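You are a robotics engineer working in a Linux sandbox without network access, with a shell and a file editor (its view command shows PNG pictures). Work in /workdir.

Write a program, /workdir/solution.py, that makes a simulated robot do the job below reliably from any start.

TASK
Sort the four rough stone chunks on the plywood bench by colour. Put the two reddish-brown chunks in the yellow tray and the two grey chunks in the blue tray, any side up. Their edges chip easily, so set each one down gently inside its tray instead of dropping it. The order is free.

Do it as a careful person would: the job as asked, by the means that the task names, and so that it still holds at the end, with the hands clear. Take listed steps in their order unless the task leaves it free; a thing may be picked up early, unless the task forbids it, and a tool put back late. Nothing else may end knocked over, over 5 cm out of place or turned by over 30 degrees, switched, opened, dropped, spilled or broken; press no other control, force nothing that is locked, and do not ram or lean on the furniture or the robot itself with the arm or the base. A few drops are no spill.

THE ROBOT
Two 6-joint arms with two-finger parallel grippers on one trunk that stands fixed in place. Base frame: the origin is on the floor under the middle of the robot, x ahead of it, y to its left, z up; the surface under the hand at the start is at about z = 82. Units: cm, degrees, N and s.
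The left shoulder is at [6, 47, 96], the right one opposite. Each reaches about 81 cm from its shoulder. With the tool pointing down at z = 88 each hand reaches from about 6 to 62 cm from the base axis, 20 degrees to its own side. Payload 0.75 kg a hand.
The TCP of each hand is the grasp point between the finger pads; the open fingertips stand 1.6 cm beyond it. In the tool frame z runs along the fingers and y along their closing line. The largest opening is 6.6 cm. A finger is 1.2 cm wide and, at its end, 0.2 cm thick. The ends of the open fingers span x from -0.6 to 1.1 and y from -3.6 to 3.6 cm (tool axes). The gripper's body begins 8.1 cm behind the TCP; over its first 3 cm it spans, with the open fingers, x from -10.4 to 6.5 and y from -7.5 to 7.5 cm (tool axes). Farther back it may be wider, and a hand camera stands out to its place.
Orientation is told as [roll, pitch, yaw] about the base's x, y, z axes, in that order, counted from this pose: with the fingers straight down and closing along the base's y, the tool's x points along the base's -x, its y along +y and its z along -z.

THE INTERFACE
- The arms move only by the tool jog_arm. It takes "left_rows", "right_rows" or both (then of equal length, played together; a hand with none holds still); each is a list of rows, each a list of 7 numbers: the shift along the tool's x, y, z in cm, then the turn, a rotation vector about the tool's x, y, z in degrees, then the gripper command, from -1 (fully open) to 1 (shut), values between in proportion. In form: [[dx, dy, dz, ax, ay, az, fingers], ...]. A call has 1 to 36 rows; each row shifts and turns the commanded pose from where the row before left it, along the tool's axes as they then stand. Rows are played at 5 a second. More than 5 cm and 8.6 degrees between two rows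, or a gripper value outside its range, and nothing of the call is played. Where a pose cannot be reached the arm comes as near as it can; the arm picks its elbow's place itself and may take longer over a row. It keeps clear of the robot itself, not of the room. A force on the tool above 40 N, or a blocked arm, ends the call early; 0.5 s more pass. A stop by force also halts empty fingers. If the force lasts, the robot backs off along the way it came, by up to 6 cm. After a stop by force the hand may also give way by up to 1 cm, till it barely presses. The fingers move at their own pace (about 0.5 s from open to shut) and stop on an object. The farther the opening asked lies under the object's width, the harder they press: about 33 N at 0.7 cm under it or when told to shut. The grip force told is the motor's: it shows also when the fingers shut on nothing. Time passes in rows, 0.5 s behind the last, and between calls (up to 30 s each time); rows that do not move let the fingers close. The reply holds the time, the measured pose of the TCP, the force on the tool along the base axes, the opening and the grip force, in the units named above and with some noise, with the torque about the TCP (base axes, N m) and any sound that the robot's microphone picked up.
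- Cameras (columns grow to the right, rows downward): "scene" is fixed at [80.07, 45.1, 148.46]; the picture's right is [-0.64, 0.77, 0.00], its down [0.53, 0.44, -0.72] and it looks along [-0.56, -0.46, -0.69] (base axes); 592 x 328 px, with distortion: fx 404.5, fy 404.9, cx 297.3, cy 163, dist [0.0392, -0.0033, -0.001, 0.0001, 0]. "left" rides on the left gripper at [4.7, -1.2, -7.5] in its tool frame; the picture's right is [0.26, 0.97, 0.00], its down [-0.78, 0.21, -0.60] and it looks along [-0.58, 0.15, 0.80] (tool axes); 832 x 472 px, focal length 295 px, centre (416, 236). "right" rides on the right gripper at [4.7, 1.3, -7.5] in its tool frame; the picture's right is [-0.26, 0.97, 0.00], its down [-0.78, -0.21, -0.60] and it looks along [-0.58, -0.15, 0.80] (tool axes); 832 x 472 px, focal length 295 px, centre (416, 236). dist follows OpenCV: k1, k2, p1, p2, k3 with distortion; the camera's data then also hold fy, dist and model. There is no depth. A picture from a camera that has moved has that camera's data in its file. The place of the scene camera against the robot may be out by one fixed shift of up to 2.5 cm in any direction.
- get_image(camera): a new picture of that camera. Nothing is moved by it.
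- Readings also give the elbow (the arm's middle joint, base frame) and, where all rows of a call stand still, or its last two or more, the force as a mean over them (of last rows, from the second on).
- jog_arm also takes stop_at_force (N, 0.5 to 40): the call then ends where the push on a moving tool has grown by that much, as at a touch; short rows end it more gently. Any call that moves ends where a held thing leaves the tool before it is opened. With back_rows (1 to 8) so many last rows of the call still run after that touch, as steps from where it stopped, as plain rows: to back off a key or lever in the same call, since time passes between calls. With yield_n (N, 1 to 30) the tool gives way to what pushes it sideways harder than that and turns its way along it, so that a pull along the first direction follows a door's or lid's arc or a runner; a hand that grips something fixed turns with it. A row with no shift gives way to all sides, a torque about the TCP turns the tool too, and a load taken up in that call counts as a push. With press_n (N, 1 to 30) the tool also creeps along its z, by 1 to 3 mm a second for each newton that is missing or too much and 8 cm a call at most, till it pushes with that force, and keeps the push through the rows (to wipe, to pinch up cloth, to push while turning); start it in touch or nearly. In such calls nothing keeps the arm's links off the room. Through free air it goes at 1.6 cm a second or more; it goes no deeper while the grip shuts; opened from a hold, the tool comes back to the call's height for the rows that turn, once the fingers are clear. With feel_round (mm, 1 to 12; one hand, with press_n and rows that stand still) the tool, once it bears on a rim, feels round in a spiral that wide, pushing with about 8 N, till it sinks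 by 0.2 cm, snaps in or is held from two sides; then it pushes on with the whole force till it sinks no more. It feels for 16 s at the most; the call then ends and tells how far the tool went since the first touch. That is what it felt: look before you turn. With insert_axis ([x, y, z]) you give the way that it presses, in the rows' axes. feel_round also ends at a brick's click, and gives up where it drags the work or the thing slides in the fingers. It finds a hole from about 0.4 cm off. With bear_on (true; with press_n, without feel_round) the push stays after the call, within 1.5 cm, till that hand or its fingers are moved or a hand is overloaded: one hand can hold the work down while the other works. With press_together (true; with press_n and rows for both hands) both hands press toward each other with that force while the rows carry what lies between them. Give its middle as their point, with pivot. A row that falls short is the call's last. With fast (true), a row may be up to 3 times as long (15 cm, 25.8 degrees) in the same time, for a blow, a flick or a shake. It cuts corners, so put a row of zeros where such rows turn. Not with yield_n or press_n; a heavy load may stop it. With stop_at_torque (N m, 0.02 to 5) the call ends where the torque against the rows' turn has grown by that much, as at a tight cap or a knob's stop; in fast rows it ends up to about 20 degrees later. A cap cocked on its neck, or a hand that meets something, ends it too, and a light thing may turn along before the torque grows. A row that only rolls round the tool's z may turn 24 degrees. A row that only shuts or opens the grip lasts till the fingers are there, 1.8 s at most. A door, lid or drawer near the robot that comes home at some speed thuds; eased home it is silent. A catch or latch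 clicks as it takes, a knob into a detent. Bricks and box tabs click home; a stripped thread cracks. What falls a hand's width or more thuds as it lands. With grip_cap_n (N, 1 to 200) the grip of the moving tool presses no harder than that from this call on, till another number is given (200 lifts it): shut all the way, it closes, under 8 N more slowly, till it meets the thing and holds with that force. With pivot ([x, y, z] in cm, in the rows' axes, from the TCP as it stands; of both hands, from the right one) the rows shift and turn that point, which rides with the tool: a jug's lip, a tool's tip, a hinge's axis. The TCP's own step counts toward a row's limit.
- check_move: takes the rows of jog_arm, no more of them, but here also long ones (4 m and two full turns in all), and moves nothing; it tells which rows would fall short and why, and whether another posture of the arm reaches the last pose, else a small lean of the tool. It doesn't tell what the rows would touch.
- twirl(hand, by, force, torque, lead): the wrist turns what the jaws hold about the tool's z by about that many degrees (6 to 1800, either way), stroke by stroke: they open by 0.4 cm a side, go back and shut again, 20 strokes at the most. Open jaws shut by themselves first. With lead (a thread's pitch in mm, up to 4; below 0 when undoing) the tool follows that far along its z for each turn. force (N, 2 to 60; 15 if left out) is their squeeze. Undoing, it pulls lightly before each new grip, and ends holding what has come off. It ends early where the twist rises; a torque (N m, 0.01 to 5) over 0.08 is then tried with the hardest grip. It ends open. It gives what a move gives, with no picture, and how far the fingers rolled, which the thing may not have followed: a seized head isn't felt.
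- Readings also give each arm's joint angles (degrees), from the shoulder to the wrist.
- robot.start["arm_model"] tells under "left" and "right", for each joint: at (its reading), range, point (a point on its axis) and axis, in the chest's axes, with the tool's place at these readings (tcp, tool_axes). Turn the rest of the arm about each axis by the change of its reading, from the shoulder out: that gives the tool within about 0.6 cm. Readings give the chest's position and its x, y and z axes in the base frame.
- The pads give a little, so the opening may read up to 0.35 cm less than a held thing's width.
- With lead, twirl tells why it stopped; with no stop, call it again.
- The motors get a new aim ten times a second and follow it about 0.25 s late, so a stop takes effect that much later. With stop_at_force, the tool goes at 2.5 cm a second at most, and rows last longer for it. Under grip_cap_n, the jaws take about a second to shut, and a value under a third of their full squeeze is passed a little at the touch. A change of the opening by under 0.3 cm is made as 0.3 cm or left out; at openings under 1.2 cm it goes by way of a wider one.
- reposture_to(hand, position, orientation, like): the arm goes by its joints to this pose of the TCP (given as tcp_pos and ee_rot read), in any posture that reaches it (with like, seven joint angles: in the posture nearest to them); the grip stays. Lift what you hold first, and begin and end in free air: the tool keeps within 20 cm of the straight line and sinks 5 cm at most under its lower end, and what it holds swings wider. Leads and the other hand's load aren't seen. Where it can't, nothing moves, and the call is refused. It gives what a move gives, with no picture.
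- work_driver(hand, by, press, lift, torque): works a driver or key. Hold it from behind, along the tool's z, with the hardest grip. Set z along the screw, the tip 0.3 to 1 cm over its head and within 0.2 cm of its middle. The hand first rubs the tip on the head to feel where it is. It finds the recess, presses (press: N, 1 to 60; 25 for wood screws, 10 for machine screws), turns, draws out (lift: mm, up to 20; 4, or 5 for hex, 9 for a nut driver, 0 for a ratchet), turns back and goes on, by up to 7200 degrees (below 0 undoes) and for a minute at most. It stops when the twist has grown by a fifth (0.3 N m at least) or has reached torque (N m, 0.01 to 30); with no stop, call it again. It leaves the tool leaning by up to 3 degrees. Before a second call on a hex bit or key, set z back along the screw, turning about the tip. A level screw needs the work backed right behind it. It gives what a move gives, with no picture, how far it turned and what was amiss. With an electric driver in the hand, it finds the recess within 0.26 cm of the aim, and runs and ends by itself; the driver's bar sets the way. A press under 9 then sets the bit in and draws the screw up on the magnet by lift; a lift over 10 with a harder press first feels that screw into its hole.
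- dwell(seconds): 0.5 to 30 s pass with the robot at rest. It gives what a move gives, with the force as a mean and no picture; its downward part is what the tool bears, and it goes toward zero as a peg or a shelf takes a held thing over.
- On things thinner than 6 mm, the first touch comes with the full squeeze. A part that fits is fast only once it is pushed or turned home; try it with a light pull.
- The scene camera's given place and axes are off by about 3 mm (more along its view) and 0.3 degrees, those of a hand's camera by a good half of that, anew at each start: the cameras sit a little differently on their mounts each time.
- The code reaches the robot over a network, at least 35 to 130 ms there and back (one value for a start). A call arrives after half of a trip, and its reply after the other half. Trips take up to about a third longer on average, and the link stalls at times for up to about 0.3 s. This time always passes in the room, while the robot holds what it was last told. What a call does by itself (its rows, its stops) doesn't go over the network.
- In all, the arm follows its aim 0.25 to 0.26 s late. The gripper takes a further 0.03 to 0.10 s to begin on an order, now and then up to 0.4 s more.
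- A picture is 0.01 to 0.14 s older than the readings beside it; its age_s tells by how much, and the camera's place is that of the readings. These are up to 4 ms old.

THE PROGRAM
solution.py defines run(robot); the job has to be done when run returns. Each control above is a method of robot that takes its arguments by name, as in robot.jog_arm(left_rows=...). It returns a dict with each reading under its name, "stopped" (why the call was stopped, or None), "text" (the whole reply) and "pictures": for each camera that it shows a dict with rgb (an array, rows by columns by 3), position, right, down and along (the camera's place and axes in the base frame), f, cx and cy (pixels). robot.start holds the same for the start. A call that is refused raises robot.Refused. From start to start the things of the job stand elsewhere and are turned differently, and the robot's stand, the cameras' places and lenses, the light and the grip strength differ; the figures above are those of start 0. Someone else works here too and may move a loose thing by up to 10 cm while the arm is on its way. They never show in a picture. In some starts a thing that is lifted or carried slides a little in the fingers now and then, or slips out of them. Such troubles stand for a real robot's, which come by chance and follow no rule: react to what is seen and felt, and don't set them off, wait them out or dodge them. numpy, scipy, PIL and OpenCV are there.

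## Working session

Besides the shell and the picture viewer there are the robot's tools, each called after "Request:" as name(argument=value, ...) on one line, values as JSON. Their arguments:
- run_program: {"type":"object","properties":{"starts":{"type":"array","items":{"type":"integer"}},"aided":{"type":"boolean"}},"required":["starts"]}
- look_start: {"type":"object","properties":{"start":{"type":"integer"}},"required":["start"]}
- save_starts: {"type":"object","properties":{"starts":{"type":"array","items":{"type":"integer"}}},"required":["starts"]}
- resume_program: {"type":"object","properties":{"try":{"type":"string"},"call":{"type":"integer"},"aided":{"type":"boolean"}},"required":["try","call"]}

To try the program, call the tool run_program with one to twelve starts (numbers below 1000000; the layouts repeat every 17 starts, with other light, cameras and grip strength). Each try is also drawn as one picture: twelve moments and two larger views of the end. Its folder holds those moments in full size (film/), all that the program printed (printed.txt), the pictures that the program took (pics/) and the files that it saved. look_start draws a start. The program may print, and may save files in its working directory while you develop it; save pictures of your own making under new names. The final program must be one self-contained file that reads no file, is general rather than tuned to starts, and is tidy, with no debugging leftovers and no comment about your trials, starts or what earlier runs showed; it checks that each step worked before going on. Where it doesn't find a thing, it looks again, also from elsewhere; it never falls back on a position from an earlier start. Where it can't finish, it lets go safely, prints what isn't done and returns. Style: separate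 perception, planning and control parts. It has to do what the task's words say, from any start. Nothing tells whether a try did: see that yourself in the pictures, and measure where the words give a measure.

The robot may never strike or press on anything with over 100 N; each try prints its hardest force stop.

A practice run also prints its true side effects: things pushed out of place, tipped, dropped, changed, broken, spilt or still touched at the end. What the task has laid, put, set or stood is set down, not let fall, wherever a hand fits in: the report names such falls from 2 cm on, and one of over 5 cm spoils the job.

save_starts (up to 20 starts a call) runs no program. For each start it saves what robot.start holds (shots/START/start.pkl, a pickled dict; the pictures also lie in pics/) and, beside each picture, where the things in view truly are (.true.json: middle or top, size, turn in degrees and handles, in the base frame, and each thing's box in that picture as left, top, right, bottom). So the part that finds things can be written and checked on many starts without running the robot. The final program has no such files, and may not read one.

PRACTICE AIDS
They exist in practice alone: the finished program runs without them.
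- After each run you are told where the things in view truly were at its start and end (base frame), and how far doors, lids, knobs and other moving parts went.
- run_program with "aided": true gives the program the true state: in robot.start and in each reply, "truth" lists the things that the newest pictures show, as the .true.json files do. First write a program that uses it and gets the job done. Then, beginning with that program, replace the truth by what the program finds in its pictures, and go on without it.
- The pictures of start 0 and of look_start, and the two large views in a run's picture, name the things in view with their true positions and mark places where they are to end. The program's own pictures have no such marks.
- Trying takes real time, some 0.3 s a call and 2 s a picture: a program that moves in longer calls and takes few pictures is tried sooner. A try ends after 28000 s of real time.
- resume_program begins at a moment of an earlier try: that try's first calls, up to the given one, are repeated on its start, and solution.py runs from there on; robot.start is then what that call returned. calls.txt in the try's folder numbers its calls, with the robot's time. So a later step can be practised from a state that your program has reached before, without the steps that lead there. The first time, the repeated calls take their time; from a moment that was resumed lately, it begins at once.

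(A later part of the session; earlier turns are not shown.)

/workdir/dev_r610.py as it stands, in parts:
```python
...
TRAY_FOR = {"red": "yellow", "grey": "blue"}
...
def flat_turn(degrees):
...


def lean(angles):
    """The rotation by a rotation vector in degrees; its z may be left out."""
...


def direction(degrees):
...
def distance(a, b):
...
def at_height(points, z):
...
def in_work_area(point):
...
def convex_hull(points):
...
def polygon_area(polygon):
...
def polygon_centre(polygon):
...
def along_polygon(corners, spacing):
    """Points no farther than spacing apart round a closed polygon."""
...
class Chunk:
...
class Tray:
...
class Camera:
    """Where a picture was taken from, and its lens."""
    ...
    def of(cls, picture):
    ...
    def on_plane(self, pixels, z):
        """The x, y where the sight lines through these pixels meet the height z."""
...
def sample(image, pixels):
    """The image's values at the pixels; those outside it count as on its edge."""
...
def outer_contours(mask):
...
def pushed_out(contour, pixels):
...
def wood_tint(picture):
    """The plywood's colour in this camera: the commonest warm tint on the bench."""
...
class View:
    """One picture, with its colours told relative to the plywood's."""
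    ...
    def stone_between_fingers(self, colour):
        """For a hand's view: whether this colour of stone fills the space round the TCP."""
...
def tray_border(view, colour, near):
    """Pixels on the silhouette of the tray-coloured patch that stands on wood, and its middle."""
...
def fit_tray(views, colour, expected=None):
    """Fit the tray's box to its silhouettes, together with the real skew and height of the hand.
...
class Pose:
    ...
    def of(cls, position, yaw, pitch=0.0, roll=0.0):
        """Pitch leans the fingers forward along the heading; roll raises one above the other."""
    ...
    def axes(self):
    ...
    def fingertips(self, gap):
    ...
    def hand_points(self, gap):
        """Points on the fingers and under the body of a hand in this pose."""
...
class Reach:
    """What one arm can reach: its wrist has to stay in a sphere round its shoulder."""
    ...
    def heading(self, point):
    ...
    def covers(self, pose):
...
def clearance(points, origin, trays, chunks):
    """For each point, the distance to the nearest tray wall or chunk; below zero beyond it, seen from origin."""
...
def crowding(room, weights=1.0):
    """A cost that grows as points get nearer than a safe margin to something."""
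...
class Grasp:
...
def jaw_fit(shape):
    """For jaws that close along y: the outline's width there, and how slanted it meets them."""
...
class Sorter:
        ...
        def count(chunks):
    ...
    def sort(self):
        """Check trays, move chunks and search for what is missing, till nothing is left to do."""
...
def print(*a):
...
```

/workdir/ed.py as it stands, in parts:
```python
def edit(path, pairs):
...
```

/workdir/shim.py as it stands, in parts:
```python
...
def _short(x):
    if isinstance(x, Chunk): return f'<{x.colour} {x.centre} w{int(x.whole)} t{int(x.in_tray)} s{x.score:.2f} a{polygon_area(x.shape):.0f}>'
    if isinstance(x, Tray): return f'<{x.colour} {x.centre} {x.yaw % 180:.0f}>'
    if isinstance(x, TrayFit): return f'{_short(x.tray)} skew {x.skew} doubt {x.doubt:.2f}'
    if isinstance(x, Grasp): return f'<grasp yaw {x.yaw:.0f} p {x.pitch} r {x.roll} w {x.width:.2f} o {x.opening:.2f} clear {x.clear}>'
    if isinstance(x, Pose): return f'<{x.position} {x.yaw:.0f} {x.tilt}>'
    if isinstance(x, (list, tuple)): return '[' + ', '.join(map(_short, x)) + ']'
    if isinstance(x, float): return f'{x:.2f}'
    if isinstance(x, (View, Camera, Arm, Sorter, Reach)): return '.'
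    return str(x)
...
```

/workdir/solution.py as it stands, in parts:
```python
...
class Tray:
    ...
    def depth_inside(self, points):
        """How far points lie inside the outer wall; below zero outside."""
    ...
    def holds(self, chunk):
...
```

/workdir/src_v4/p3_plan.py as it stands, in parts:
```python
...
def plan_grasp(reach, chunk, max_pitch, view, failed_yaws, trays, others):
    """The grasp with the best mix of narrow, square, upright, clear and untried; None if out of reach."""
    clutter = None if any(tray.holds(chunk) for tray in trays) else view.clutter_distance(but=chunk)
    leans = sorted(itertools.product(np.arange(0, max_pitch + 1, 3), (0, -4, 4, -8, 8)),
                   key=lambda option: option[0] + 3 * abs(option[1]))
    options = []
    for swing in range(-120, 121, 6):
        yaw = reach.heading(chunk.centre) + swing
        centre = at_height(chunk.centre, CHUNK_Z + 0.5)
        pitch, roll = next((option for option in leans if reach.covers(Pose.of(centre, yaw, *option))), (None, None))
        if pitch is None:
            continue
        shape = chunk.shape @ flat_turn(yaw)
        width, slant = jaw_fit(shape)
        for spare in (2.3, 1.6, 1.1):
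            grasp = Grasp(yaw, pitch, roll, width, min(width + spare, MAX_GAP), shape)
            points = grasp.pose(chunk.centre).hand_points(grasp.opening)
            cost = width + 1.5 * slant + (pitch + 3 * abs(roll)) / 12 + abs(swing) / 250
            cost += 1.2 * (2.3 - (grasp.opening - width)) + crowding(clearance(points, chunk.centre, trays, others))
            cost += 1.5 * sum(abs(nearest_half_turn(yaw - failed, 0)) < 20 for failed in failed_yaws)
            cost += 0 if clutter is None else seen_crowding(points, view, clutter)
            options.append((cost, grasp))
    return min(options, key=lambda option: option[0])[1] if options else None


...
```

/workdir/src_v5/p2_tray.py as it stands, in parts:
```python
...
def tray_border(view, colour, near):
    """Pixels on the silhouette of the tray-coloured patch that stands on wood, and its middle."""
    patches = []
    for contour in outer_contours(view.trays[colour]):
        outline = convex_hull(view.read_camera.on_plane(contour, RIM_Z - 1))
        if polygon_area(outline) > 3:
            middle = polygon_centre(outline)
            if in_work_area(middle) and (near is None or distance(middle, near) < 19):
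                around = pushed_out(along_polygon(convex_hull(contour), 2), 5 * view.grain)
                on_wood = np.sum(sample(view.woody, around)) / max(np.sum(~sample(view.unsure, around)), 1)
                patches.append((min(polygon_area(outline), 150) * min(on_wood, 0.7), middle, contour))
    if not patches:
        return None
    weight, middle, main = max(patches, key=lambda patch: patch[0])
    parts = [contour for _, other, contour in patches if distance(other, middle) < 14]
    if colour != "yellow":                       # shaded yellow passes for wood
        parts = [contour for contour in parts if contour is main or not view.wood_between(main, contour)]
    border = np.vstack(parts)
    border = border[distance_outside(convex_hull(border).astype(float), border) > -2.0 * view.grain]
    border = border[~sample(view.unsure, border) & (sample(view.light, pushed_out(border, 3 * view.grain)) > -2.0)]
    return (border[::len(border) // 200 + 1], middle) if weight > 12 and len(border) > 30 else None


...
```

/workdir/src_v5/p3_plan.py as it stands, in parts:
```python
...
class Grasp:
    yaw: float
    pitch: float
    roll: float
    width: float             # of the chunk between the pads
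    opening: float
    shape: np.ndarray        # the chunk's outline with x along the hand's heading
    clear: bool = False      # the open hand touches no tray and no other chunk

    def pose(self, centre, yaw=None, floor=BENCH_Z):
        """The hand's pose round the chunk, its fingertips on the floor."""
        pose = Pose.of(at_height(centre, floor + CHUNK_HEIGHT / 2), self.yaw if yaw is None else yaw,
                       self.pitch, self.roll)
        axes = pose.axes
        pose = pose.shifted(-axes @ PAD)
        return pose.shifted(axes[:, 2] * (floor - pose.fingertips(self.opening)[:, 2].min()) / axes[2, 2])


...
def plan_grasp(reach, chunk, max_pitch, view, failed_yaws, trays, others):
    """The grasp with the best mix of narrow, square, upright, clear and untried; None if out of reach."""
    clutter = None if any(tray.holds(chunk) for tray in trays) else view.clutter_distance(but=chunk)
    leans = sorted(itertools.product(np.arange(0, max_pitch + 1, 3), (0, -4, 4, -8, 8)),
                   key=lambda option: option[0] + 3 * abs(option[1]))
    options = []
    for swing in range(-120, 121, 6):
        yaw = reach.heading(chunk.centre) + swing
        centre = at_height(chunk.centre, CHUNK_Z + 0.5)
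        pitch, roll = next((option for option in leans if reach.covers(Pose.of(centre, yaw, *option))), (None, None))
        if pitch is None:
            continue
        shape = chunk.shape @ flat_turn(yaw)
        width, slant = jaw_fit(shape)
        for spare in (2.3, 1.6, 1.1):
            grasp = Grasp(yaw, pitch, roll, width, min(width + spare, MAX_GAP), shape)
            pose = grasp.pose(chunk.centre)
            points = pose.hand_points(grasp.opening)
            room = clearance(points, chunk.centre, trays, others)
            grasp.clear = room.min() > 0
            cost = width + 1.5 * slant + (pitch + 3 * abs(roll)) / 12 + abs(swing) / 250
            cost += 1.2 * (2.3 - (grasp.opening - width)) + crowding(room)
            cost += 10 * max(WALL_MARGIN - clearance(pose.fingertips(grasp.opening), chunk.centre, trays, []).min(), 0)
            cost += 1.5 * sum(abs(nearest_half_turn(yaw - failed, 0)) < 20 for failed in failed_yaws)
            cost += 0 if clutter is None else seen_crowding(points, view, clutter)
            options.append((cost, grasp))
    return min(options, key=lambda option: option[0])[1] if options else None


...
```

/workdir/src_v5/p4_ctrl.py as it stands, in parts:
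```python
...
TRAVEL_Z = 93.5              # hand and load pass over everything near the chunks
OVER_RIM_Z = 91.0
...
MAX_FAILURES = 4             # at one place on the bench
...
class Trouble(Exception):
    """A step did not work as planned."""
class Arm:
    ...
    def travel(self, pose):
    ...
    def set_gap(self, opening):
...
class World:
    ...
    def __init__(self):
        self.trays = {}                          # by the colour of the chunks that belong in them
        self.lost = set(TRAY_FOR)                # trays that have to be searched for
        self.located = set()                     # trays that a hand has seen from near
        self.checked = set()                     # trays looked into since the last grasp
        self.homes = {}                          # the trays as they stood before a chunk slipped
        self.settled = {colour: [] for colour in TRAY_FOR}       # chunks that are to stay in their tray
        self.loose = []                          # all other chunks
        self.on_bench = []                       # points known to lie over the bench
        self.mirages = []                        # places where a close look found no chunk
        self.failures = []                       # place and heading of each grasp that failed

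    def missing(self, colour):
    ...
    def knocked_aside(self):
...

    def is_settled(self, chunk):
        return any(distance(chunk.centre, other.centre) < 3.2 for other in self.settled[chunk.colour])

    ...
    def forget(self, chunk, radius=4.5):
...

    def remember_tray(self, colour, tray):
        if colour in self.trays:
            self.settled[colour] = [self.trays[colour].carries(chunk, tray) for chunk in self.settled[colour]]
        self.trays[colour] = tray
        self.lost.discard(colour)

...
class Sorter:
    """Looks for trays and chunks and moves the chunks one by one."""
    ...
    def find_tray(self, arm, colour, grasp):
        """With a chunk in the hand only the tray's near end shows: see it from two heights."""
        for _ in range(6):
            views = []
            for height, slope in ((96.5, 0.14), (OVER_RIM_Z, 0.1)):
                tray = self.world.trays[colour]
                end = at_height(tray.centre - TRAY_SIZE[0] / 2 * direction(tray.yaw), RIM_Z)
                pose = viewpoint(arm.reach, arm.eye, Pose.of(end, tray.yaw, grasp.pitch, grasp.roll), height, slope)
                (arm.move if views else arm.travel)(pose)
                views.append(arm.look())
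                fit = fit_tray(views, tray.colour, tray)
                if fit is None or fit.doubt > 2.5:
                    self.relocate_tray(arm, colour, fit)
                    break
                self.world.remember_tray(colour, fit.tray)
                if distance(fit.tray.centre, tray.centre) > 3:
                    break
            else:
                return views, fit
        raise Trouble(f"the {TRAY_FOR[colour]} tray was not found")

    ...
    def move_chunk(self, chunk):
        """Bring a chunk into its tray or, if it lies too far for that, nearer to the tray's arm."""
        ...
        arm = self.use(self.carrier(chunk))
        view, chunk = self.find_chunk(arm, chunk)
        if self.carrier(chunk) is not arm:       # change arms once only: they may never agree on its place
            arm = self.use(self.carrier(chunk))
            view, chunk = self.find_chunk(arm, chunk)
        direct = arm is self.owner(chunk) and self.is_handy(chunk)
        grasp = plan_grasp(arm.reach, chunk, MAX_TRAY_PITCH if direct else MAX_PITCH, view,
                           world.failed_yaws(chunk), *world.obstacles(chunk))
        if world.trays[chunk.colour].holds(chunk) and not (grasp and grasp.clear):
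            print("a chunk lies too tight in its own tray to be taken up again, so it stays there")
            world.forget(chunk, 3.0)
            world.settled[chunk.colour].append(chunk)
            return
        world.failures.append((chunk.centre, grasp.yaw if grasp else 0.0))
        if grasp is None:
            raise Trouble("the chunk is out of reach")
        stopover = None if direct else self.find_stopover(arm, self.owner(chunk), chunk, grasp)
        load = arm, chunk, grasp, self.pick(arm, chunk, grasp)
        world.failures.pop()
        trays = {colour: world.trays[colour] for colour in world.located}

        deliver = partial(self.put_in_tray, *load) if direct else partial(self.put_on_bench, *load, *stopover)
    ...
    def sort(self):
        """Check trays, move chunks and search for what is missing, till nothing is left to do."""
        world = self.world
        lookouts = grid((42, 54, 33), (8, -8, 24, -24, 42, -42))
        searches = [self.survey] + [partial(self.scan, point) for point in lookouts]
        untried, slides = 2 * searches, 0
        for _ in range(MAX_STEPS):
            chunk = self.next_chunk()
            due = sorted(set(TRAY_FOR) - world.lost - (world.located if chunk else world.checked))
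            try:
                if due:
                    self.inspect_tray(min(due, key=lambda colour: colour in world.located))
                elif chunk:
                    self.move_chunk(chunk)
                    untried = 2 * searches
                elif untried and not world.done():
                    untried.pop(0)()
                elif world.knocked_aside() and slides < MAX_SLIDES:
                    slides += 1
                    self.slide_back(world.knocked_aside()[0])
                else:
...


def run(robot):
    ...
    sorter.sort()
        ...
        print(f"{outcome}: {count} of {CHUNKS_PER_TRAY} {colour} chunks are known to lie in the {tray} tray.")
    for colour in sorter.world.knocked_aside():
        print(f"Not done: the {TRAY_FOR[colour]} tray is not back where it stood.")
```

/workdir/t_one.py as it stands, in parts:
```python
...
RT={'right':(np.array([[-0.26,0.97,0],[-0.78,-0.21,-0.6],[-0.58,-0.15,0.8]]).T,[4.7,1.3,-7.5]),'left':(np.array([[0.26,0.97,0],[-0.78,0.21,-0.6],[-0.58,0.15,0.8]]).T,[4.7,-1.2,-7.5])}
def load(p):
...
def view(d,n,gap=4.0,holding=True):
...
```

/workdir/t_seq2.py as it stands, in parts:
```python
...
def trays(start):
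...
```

```bash
cd /workdir && cat > t_610.py <<'EOF'
import t_one, final_v5 as S, numpy as np, cv2
from PIL import Image
t_one.S=S
d='runs/041_start30610/pics/'
v=t_one.view(d,'250_right',4.95,True)
exp=S.Tray('blue',np.array([51.0,-18.2]),5.)
f=S.fit_tray([v],'blue',exp); print(f and (f.tray,f.skew,f.doubt))
b=S.tray_border(v,'blue',exp.centre); print(b and (len(b[0]),b[1]))
im=v.rgb.copy(); im2=im.copy(); im2[v.trays['blue']]=(0,255,255); im2[v.hidden]//=2
if b:
    for p in b[0]: cv2.circle(im,tuple(map(int,p)),2,(255,0,0),-1)
Image.fromarray(np.vstack([im,im2])).save('v_one.png')
EOF
python3 t_610.py
```

```text
(Tray(colour='blue', centre=array([ 51.24, -18.6 ]), yaw=np.float64(5.9370679327399785)), array([-2.61,  1.68, -0.  ]), np.float64(0.4309680434993274))
(121, array([ 45.31, -15.15]))
```

View /workdir/v_one.png

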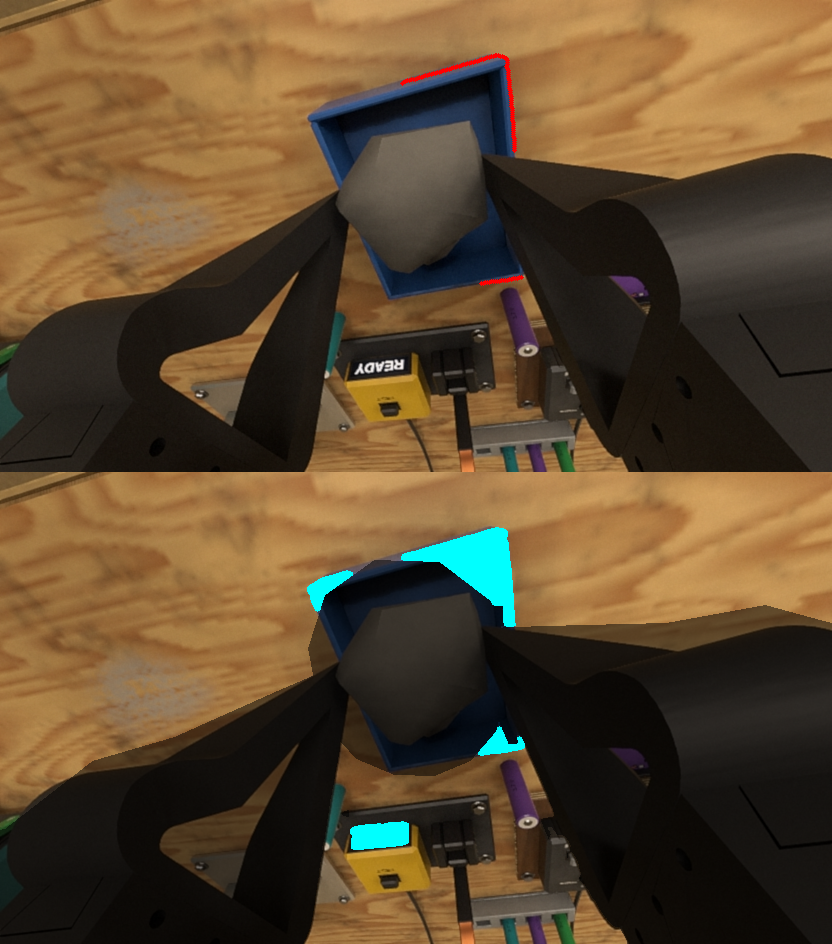

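```bash
cd /workdir && cat > t_610b.py <<'EOF'
import t_one, final_v5 as S, numpy as np, cv2, json
t_one.S=S
d='runs/041_start30610/pics/'
pic=t_one.load(d+'250_right'); cam=S.Camera.of(pic); axes=cam.axes@np.linalg.inv(t_one.RT['right'][0]); u,_,vt=np.linalg.svd(axes); axes=u@vt
tint=S.wood_tint(t_one.load(d+'000_right'))
rng=np.random.default_rng(0)
for k in range(14):
    dp=rng.normal(0,.12,3); ax=S.lean(rng.normal(0,.4,3))@axes
    v=S.View(pic,tint,(cam.position-ax@t_one.RT['right'][1]+dp,ax,4.95,True))
    exp=S.Tray('blue',np.array([51.0,-18.2])+rng.normal(0,.2,2),5.)
    f=S.fit_tray([v],'blue',exp); b=S.tray_border(v,'blue',exp.centre)
    print(dp, b and (len(b[0]),b[1]), f and (f.tray.centre,round(f.tray.yaw),f.skew,round(f.doubt,2)))
EOF
python3 t_610b.py
cat > t_high.py <<'EOF'
import glob,json,os,numpy as np,t_one
n=0
for d in sorted(glob.glob('runs/*/')):
    if int(d[5:8])<16: continue
    hi=[]
    for p in sorted(glob.glob(d+'pics/*.json')):
        b=os.path.basename(p)[:-5]
        if 'true' in b or 'scene' in b or b.startswith('000'): continue
        pic=json.load(open(p)); h=b.split('_')[1]
        cam=np.array([pic[k] for k in('right','down','along')]).T; axes=cam@np.linalg.inv(t_one.RT[h][0]); tcp=pic['position']-axes@t_one.RT[h][1]
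        if 101.3<tcp[2]<105.5: hi.append(b)
    n+=1
    pr=open(d+'printed.txt').read() if os.path.exists(d+'printed.txt') else ''
    if hi or 'slipped' in pr: print(d,hi,'SLIP x%d'%pr.count('slipped') if 'slipped' in pr else '')
print(n)
EOF
python3 t_high.py
```

```text
[ 0.02 -0.02  0.08] (159, array([ 45.36, -15.27])) (array([ 51.17, -17.85]), 5, array([ 2.21,  1.82, -0.01]), np.float64(0.47))
[-0.08 -0.15 -0.07] (127, array([ 45.4 , -15.27])) (array([ 51.12, -18.47]), 6, array([-1.9 ,  2.17, -0.01]), np.float64(0.44))
[-0.07 -0.04  0.05] None None
[ 0.11  0.01 -0.09] (171, array([ 45.41, -15.45])) (array([ 51.21, -17.86]), 5, array([ 2.16,  1.68, -0.01]), np.float64(0.47))
[-0.02  0.06  0.03] (157, array([ 45.33, -15.15])) (array([ 51.06, -17.69]), 5, array([ 3.08,  2.3 , -0.01]), np.float64(0.47))
[-0.15  0.18  0.16] None None
[0.22 0.16 0.04] (182, array([ 45.85, -18.02])) (array([ 51.01, -17.66]), 5, array([ 3.25,  2.52, -0.01]), np.float64(0.47))
[ 0.05  0.08 -0.14] (163, array([ 45.33, -15.21])) (array([ 51.38, -18.09]), 5, array([ 0.97,  0.88, -0.01]), np.float64(0.45))
[ 0.04 -0.03  0.19] (122, array([ 45.43, -15.2 ])) (array([ 51.14, -18.57]), 6, array([-2.43,  2.04,  0.  ]), np.float64(0.47))
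[ 0.12 -0.07  0.22] (174, array([ 45.49, -15.73])) (array([ 51.01, -17.66]), 5, array([ 3.19,  2.52, -0.01]), np.float64(0.49))
[ 0.02 -0.08 -0.05] (130, array([ 45.41, -15.45])) (array([ 51.12, -18.45]), 6, array([-1.81,  2.2 ,  0.  ]), np.float64(0.46))
[-0.09  0.2  -0.03] None None
[ 0.02 -0.07 -0.16] None None
[ 0.1  -0.15 -0.09] (184, array([ 45.75, -17.83])) (array([ 51.23, -17.91]), 5, array([ 1.89,  1.59, -0.01]), np.float64(0.47))
runs/018_start108/ ['094_left'] 
runs/018_start110/ [] SLIP x1
runs/019_start114/ [] SLIP x1
runs/019_start117/ [] SLIP x1
runs/019_start118/ [] SLIP x1
runs/019_start1207/ ['267_left', '290_left'] SLIP x1
runs/019_start3531/ [] SLIP x1
runs/019_start6873/ ['117_right'] 
runs/020_start1207/ [] SLIP x1
runs/027_start10205/ ['119_right'] 
runs/028_start10213/ [] SLIP x4
runs/029_start10218/ ['040_right'] 
runs/029_start10221/ ['139_left'] 
runs/029_start10222/ ['117_right'] 
runs/029_start10223/ ['279_left', '282_right', '286_left', '289_right', '292_left', '295_right', '299_left', '302_right', '305_left', '309_right', '312_left', '315_right', '318_left', '322_right', '325_left', '328_right', '338_left', '341_right', '345_left', '348_right', '351_left', '355_right', '358_left', '361_right', '364_left', '367_right', '371_left', '374_right', '377_left', '380_right', '384_left', '387_right', '390_left', '393_right', '403_left', '406_right'] SLIP x2
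runs/029_start10224/ [] SLIP x1
runs/031_start10213/ [] SLIP x2
runs/031_start10224/ [] SLIP x1
runs/032_start20401/ ['039_right'] 
runs/032_start20402/ [] SLIP x1
runs/032_start20403/ [] SLIP x1
runs/032_start20404/ ['143_left'] 
runs/032_start20405/ ['143_right'] SLIP x2
runs/032_start20409/ [] SLIP x1
runs/033_start20412/ ['184_left', '221_left', '261_left', '263_left', '282_right', '288_right', '295_right', '302_right', '315_right', '321_right', '328_right', '335_right', '341_right', '359_right', '365_right', '371_right', '378_right', '391_right', '397_right', '404_right', '410_right', '416_right'] SLIP x2
runs/033_start20413/ [] SLIP x1
runs/033_start593027/ [] SLIP x3
runs/033_start641850/ [] SLIP x1
runs/033_start954378/ [] SLIP x1
runs/037_start20412/ [] SLIP x4
runs/038_start20412/ [] SLIP x1
runs/039_start102/ ['241_left', '244_right', '248_left', '251_right', '254_left', '257_right', '261_left', '264_right', '268_left', '271_right', '274_left', '278_right', '281_left', '284_right', '288_left', '291_right', '294_left', '297_right', '301_left', '304_right', '307_left', '311_right', '314_left', '317_right', '320_left', '324_right', '327_left', '330_right', '333_left', '337_right', '340_left', '343_right', '346_left', '350_right', '353_left', '356_right'] SLIP x2
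runs/039_start104/ [] SLIP x2
runs/039_start106/ [] SLIP x3
runs/039_start109/ [] SLIP x2
runs/039_start111/ [] SLIP x4
runs/039_start113/ [] SLIP x2
runs/039_start115/ [] SLIP x3
runs/039_start118/ [] SLIP x2
runs/040_start106/ [] SLIP x1
runs/041_start30602/ [] SLIP x1
runs/041_start30604/ ['204_left'] 
runs/041_start30605/ ['118_right'] 
runs/041_start30610/ [] SLIP x1
runs/042_start30610/ [] SLIP x1
125
```

```bash
cd /workdir && cat > t_weight.py <<'EOF'
import sys,glob,json,os,pickle,numpy as np,t_one,final_v5 as S
from multiprocessing import Pool
t_one.S=S
def weights(view,colour):
    out=[]
    for contour in S.outer_contours(view.trays[colour]):
        outline=S.convex_hull(view.read_camera.on_plane(contour,S.RIM_Z-1))
        if S.polygon_area(outline)>3:
            middle=S.polygon_centre(outline)
            if S.in_work_area(middle) and S.distance(middle,view.pivot[:2])<22:
                around=S.pushed_out(S.along_polygon(S.convex_hull(contour),2),5*view.grain)
                on=np.sum(S.sample(view.woody,around))/max(np.sum(~S.sample(view.unsure,around)),1)
                out.append((round(min(S.polygon_area(outline),150)*min(on,.7),1),round(float(S.distance(middle,view.pivot[:2])))))
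    return sorted(out,reverse=True)
def job(d):
    res=[]
    for p in sorted(glob.glob(d+'pics/*.json')):
        n=os.path.basename(p)[:-5]
        if 'true' in n or 'scene' in n or n.startswith('000'): continue
        pic=json.load(open(p)); h=n.split('_')[1]
        cam=np.array([pic[k] for k in('right','down','along')]).T; axes=cam@np.linalg.inv(t_one.RT[h][0]); tcp=pic['position']-axes@t_one.RT[h][1]
        if not 93.5<tcp[2]<97: continue
        v=t_one.view(d+'pics/',n,4.3,False)
        col=[c for c in('red','grey') if v.stone_between_fingers(c)]
        if not col: continue
        v=t_one.view(d+'pics/',n,4.3,True)
        res.append((d,n,col[0],weights(v,S.TRAY_FOR[col[0]])))
    return res
if __name__=='__main__':
    ds=[d for d in sorted(glob.glob('runs/*/')) if int(d[5:8]) in (27,28,29,32,33,41) and os.path.exists(d+'pics/000_left.png')]
    with Pool(2) as P: R=[r for rs in P.map(job,ds) for r in rs]
    pickle.dump(R,open('weight.pkl','wb'))
    w=np.array([r[3][0][0] if r[3] else 0 for r in R]); print(len(R),np.percentile(w,[0,1,2,5,10,25,50,75]))
    for r in sorted(R,key=lambda r:r[3][0][0] if r[3] else 0)[:25]: print(r)
EOF
time python3 t_weight.py
```

```text
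277 [ 0.   10.28 11.   12.8  15.08 33.9  37.1  40.7 ]
('runs/029_start10228/', '135_left', 'grey', [])
('runs/033_start20412/', '249_right', 'grey', [])
('runs/029_start10221/', '137_left', 'red', [(9.6, 4), (5.8, 14), (4.0, 5)])
('runs/032_start20401/', '036_right', 'grey', [(10.5, 4), (2.7, 15)])
('runs/041_start30604/', '202_left', 'red', [(10.5, 3), (4.7, 5), (4.1, 14)])
('runs/033_start772943/', '151_left', 'red', [(10.9, 3), (6.6, 14), (4.1, 5)])
('runs/032_start20404/', '140_left', 'red', [(11.1, 4), (7.5, 14), (3.9, 5)])
('runs/027_start10210/', '244_right', 'grey', [(11.8, 4), (4.3, 14)])
('runs/032_start20401/', '144_left', 'red', [(11.8, 4), (2.6, 5)])
('runs/032_start20410/', '195_right', 'grey', [(12.0, 4), (2.2, 5)])
('runs/032_start20402/', '060_left', 'red', [(12.1, 4), (8.6, 14)])
('runs/029_start10227/', '233_right', 'grey', [(12.2, 4), (2.5, 14)])
('runs/032_start20410/', '036_right', 'grey', [(12.3, 4), (3.1, 13)])
('runs/029_start10227/', '036_right', 'grey', [(12.4, 4), (3.8, 14)])
('runs/041_start30610/', '250_right', 'grey', [(12.9, 3), (2.9, 14)])
('runs/032_start20402/', '110_left', 'red', [(13.0, 4), (6.9, 14)])
('runs/033_start772943/', '099_left', 'red', [(13.0, 3), (6.4, 14), (3.5, 5)])
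('runs/029_start10218/', '042_right', 'grey', [(13.3, 4)])
('runs/032_start20404/', '195_left', 'red', [(13.6, 3), (4.7, 5), (4.4, 14)])
('runs/029_start10220/', '191_left', 'red', [(13.9, 3), (3.5, 13), (2.3, 5)])
('runs/029_start10221/', '192_left', 'red', [(13.9, 3), (4.9, 14), (4.3, 5)])
('runs/032_start20403/', '143_left', 'red', [(14.0, 3), (5.4, 13), (2.7, 5)])
('runs/033_start886401/', '192_left', 'red', [(14.1, 3), (4.7, 5), (2.3, 14)])
('runs/029_start10218/', '102_left', 'red', [(14.5, 3), (3.3, 5)])
('runs/041_start30605/', '035_right', 'grey', [(14.5, 3), (4.3, 5)])
real	0m35.830s
user	0m55.229s
sys	0m3.388s
```

```bash
cd /workdir && for r in 037_start20412 038_start20412 039_start109 039_start111 039_start113 039_start115; do echo "== $r"; cat runs/$r/printed.txt | cut -c1-160; done; echo; for r in 018_start110 019_start114 019_start117 019_start118 019_start1207 019_start3531 020_start1207 031_start10213 031_start10224; do echo "== $r"; grep -A14 -m3 "slipped" runs/$r/trace.txt 2>/dev/null | grep -E "slipped|move_chunk|inspect" | cut -c1-160; done
```

```text
== 037_start20412
['stopped', 'text', 'time_s', 'left_tcp_pos', 'left_ee_rot', 'left_ft_force', 'left_torque', 'left_finger_gap', 'left_gripper_force', 'left_joint angles', 'left
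a chunk lies too tight in its own tray to be taken up again, so it stays there
the chunk slipped out of the fingers
the chunk slipped out of the fingers
the chunk slipped out of the fingers
the chunk slipped out of the fingers
Done: 2 of 2 red chunks are known to lie in the yellow tray.
Done: 2 of 2 grey chunks are known to lie in the blue tray.
Not done: the yellow tray is not back where it stood.
== 038_start20412
['stopped', 'text', 'time_s', 'left_tcp_pos', 'left_ee_rot', 'left_ft_force', 'left_torque', 'left_finger_gap', 'left_gripper_force', 'left_joint angles', 'left
a chunk lies too tight in its own tray to be taken up again, so it stays there
the chunk slipped out of the fingers
no chunk lies where one was expected
Done: 2 of 2 red chunks are known to lie in the yellow tray.
Done: 2 of 2 grey chunks are known to lie in the blue tray.
== 039_start109
INJECT drop grey over blue [ 39.67 -27.19]
the chunk slipped out of the fingers (injected)
INJECT drop red over yellow [38.45 34.48]
the chunk slipped out of the fingers (injected)
a chunk lies too tight in its own tray to be taken up again, so it stays there
Done: 2 of 2 red chunks are known to lie in the yellow tray.
Done: 2 of 2 grey chunks are known to lie in the blue tray.
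== 039_start111
INJECT drop grey over blue [ 43.14 -18.84]
the chunk slipped out of the fingers (injected)
the chunk slipped out of the fingers
the chunk slipped out of the fingers
INJECT drop red over yellow [31.92 29.87]
the chunk slipped out of the fingers (injected)
a chunk lies too tight in its own tray to be taken up again, so it stays there
Done: 2 of 2 red chunks are known to lie in the yellow tray.
Done: 2 of 2 grey chunks are known to lie in the blue tray.
== 039_start113
INJECT drop grey over blue [ 42.39 -25.4 ]
the chunk slipped out of the fingers (injected)
a chunk lies too tight in its own tray to be taken up again, so it stays there
INJECT drop red over yellow [41.78 18.39]
the chunk slipped out of the fingers (injected)
a chunk lies too tight in its own tray to be taken up again, so it stays there
Done: 2 of 2 red chunks are known to lie in the yellow tray.
Done: 2 of 2 grey chunks are known to lie in the blue tray.
== 039_start115
INJECT drop grey over blue [ 37.94 -23.78]
the chunk slipped out of the fingers
no chunk lies where one was expected
the chunk slipped out of the fingers
INJECT drop red over yellow [39.36 38.19]
the chunk slipped out of the fingers (injected)
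no chunk lies where one was expected
Done: 2 of 2 red chunks are known to lie in the yellow tray.
Done: 2 of 2 grey chunks are known to lie in the blue tray.

== 018_start110
== 019_start114
== 019_start117
== 019_start118
== 019_start1207
== 019_start3531
== 020_start1207
!! the chunk slipped out of the fingers
>> inspect_tray [red]
>> move_chunk [<red [39.9  31.86] w1 t0 s0.18 a16>]
>> move_chunk [<red [34.37 16.08] w1 t0 s0.18 a15>]
== 031_start10213
!! the chunk slipped out of the fingers
>> inspect_tray [grey]
>> move_chunk [<grey [34.67  1.8 ] w1 t0 s0.19 a16>]
!! the chunk slipped out of the fingers
>> inspect_tray [red]
>> move_chunk [<red [44.09  8.46] w1 t0 s0.18 a16>]
== 031_start10224
!! the chunk slipped out of the fingers
>> inspect_tray [red]
>> move_chunk [<red [38.79 12.47] w1 t0 s0.19 a17>]
```

```bash
cd /workdir && cat > t_tight.py <<'EOF'
import pickle,itertools,numpy as np,final_v5 as S,time
np.set_printoptions(precision=2,suppress=True,linewidth=200)
st=pickle.load(open('shots/10/start.pkl','rb'))
reach=S.Reach(st['arm_model']['right'],np.array(st['chest position']))
def best(chunk,tray,others,pitches,rolls,lifts=(0,)):
    out=[]
    for swing in range(-120,121,12):
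        yaw=reach.heading(chunk.centre)+swing
        shape=chunk.shape@S.flat_turn(yaw); width,slant=S.jaw_fit(shape)
        for pitch,roll in itertools.product(pitches,rolls):
            if not reach.covers(S.Pose.of(S.at_height(chunk.centre,S.CHUNK_Z+.5),yaw,pitch,roll)): continue
            for spare in (1.6,1.1):
                g=S.Grasp(yaw,pitch,roll,width,min(width+spare,6.6),shape)
                pose=g.pose(chunk.centre,floor=S.BENCH_Z+.4)
                room=S.clearance(pose.hand_points(g.opening),chunk.centre,[tray],others)
                tip=S.clearance(pose.fingertips(g.opening),chunk.centre,[tray],[]).min()
                cost=width+1.5*slant+(abs(pitch)+3*abs(roll))/12+abs(swing)/250+1.2*(2.3-(g.opening-width))+S.crowding(room)+10*max(.3-tip,0)
                out.append((cost,room.min(),tip,swing,pitch,roll,width))
    return np.array(min(out))
rng=np.random.default_rng(0); R=[]
for k in range(24):
    ang=np.sort(rng.uniform(0,360/9,9)+np.arange(9)*40); pts=S.direction(ang).T*[2.6,2.05]*rng.uniform(.92,1.08,(9,1))
    shape=S.convex_hull(pts@S.flat_turn(rng.uniform(0,180)).T)
    tray=S.Tray('blue',np.array([rng.uniform(40,52),rng.uniform(-35,-15)]),rng.uniform(-60,90))
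    sg=rng.choice([-1,1],2); loc=shape@S.flat_turn(tray.yaw)
    gaps=rng.uniform(0,1.6,2)
    p=sg*(np.array([7.1,5.1])-(loc*sg).max(0)-gaps)
    ch=S.Chunk('grey',tray.centre+S.flat_turn(tray.yaw)@p,shape,None,True,True,1)
    a=best(ch,tray,[],(0,),(0,)); b=best(ch,tray,[],(0,12,24),(0,-8,8)); c=best(ch,tray,[],(-20,-10,0,12,24),(0,-8,8,-16,16))
    print(gaps,a[1:3],b[1:],c[1:]); R.append((a[1:3],b[1:3],c[1:3]))
print(np.mean(R,0))
EOF
time python3 t_tight.py
```

```text
[1.04 0.98] [-1.11  0.43] [ -0.51   0.32 -36.     0.     8.     4.86] [ -0.51   0.32 -36.     0.     8.     4.86]
[0.13 1.33] [-0.79  0.46] [ -0.27   0.34 -60.     0.     8.     5.14] [ -0.27   0.34 -60.     0.     8.     5.14]
[1.53 0.8 ] [-0.5  0.8] [  0.03   0.67 -36.     0.    -8.     4.65] [  0.03   0.67 -36.     0.    -8.     4.65]Traceback (most recent call last):
  File "/workdir/t_tight.py", line 29, in <module>
    a=best(ch,tray,[],(0,),(0,)); b=best(ch,tray,[],(0,12,24),(0,-8,8)); c=best(ch,tray,[],(-20,-10,0,12,24),(0,-8,8,-16,16))
  File "/workdir/t_tight.py", line 19, in best
    return np.array(min(out))
                    ~~~^^^^^
ValueError: min() iterable argument is empty

real	0m11.874s
user	0m11.239s
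sys	0m0.137s
```

```bash
cd /workdir && sed -i 's/rng.uniform(40,52),rng.uniform(-35,-15)/rng.uniform(38,46),rng.uniform(-35,-18)/' t_tight.py && time python3 t_tight.py
```

```text
[1.04 0.98] [-1.16  0.32] [ -0.47   0.37 -36.     0.     8.     4.87] [ -0.47   0.37 -36.     0.     8.     4.87]
[0.13 1.33] [-0.8   0.46] [ -0.28   0.34 -60.     0.     8.     5.15] [ -0.28   0.34 -60.     0.     8.     5.15]
[1.53 0.8 ] [-0.49  0.8 ] [  0.04   0.68 -36.     0.    -8.     4.66] [  0.04   0.68 -36.     0.    -8.     4.66]
[1.42 1.32] [-0.36  1.18] [ -0.36   1.18 -12.     0.     0.     4.62] [ -0.36   1.18 -12.     0.     0.     4.62]
[0.9  0.41] [-0.98  0.35] [ -0.45   0.41 108.     0.    -8.     3.91] [ -0.45   0.41 108.     0.    -8.     3.91]
[0.66 1.33] [-0.65  0.83] [ -0.65   0.83 -60.     0.     0.     4.39] [ -0.65   0.83 -60.     0.     0.     4.39]
[0.29 1.41] [-0.63  0.74] [-0.08  0.61 72.    0.   -8.    4.43] [-0.08  0.61 72.    0.   -8.    4.43]
[1.57 0.94] [-0.55  0.92] [  0.02   0.78 -12.     0.    -8.     3.77] [  0.02   0.78 -12.     0.    -8.     3.77]
[0.11 1.39] [-0.72  0.63] [ -0.19   0.49 -60.     0.    -8.     3.67] [ -0.19   0.49 -60.     0.    -8.     3.67]
[0.1  1.34] [-0.85  0.43] [-0.31  0.37 36.    0.    8.    4.26] [-0.31  0.37 36.    0.    8.    4.26]
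[1.13 1.31] [-0.71  0.55] [-0.21  0.41 36.    0.   -8.    3.78] [-0.21  0.41 36.    0.   -8.    3.78]
[1.09 1.32] [-0.37  1.13] [-0.37  1.13 60.    0.    0.    3.82] [-0.37  1.13 60.    0.    0.    3.82]
[0.14 1.11] [-1.02  0.51] [-1.02  0.51 12.    0.    0.    3.77] [-1.02  0.51 12.    0.    0.    3.77]
[0.63 1.59] [-0.4   0.86] [ -0.4    0.86 -84.     0.     0.     4.02] [ -0.4    0.86 -84.     0.     0.     4.02]
[1.2  1.03] [-1.06  0.32] [-0.36  0.31 72.    0.   -8.    4.45] [-0.36  0.31 72.    0.   -8.    4.45]
[0.68 0.63] [-1.11  0.44] [ -1.11   0.44 -24.     0.     0.     3.73] [ -1.11   0.44 -24.     0.     0.     3.73]
[0.27 0.92] [-0.86  0.35] [ -0.86   0.35 -96.     0.     0.     3.96] [ -0.86   0.35 -96.     0.     0.     3.96]
[0.41 0.25] [-1.51  0.03] [ -1.51   0.03 -60.     0.     0.     4.22] [ -1.51   0.03 -60.     0.     0.     4.22]
[0.31 0.11] [-1.38  0.05] [-1.38  0.05 60.    0.    0.    4.08] [-1.38  0.05 60.    0.    0.    4.08]
[0.68 1.35] [-0.96  0.37] [-0.4   0.36 12.    0.    8.    4.73] [-0.4   0.36 12.    0.    8.    4.73]
[0.02 0.69] [-1.29  0.06] [-1.29  0.06 36.    0.    0.    4.25] [-1.29  0.06 36.    0.    0.    4.25]
[0.91 1.44] [-0.38  1.  ] [ -0.38   1.   -72.     0.     0.     4.02] [ -0.38   1.   -72.     0.     0.     4.02]
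[0.57 0.36] [-1.31  0.24] [ -1.31   0.24 108.     0.     0.     3.98] [ -1.31   0.24 108.     0.     0.     3.98]
[1.42 0.43] [-0.61  0.61] [-0.61  0.61 84.    0.    0.    4.03] [-0.61  0.61 84.    0.    0.    4.03]
[[-0.84  0.55]
 [-0.58  0.52]
 [-0.58  0.52]]
real	1m28.858s
user	1m26.731s
sys	0m0.050s
```

```bash
cd /workdir && cat ed.py && python3 - <<'EOF'
from ed import edit
edit('src/p2_tray.py', [
("    return (border[::len(border) // 200 + 1], middle) if weight > 12 and len(border) > 30 else None",
 "    enough = weight > (12 if near is None else 7) and len(border) > 30\n    return (border[::len(border) // 200 + 1], middle) if enough else None"),
])
edit('src/p3_plan.py', [
("    clear: bool = False      # the open hand touches no tray and no other chunk\n", ""),
("""            room = clearance(points, chunk.centre, trays, others)
            grasp.clear = room.min() > 0
""", ""),
("            cost += 1.2 * (2.3 - (grasp.opening - width)) + crowding(room)",
 "            cost += 1.2 * (2.3 - (grasp.opening - width)) + crowding(clearance(points, chunk.centre, trays, others))"),
])
edit('src/p4_ctrl.py', [
("""        if world.trays[chunk.colour].holds(chunk) and not (grasp and grasp.clear):
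            print("a chunk lies too tight in its own tray to be taken up again, so it stays there")
            world.forget(chunk, 3.0)
            world.settled[chunk.colour].append(chunk)
            return
""", ""),
("""    def is_settled(self, chunk):""",
'''    def is_stuck(self, chunk):
        """Whether the chunk has fallen into its own tray, and grasps keep failing there."""
        tray = self.trays[chunk.colour]
        return tray.holds(chunk) and sum(tray.depth_inside(place) > 0 for place, _ in self.failures) >= MAX_FAILURES - 1

    def is_settled(self, chunk):'''),
("""    def remember_tray(self, colour, tray):""",
'''    def leave_in_tray(self, chunk):
        self.forget(chunk, 3.0)
        self.settled[chunk.colour].append(chunk)
        self.fallen.append(chunk)

    def remember_tray(self, colour, tray):'''),
("""        self.loose = []                          # all other chunks
""", """        self.fallen = []                         # those of them that were not set down
        self.loose = []                          # all other chunks
"""),
("""                elif chunk:
                    self.move_chunk(chunk)
""", """                elif chunk and world.is_stuck(chunk):
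                    world.leave_in_tray(chunk)
                elif chunk:
                    self.move_chunk(chunk)
"""),
("""    for colour in sorter.world.knocked_aside():
""", """    for chunk in sorter.world.fallen:
        print(f"Not done: a {chunk.colour} chunk fell into its tray and could not be taken up again to be set down.")
    for colour in sorter.world.knocked_aside():
"""),
("((96.5, 0.14), (OVER_RIM_Z, 0.1))", "((96.5, 0.12), (OVER_RIM_Z, 0.1))"),
])
EOF
sed -i 's/ clear {x.clear}>/>/' shim.py
cat > inj_drop2.py <<'EOF'

# fault injection: drop chunks over their own tray, toward its corners
_put0 = Sorter.put_in_tray
_ST = {'done': set()}
def _put1(self, arm, chunk, grasp, gh):
    rng = _ST.setdefault('rng', np.random.default_rng(int(abs(self.robot.start['left_tcp_pos'][0] * 1000 + self.robot.start['right_tcp_pos'][1] * 77))))
    key = chunk.colour, self.world.missing(chunk.colour)
    if key not in _ST['done']:
        _ST['done'].add(key)
        tray = self.world.trays[chunk.colour]
        sign = np.array([-1 if key[1] == 1 else rng.choice([-1, 1]), rng.choice([-1, 1])])
        p = tray.centre + flat_turn(tray.yaw) @ (sign * rng.uniform([3.0, 1.0], [4.8, 2.8]))
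        print('INJECT drop', chunk.colour, 'over', tray.colour, p)
        arm.travel(replace(arm.aim, position=at_height(p, TRAVEL_Z)))
        arm.set_gap(6.6); arm.set_gap(0)
        raise Trouble('the chunk slipped out of the fingers (injected)')
    return _put0(self, arm, chunk, grasp, gh)
Sorter.put_in_tray = _put1
EOF
./mk.sh && cat inj_drop2.py >> solution.py && python3 -c "import solution"
```

```text
def edit(path, pairs):
    s = open(path).read()
    for a, b in pairs:
        assert s.count(a) == 1, (path, a, s.count(a))
        s = s.replace(a, b)
    open(path, 'w').write(s)
1423 solution.py
```

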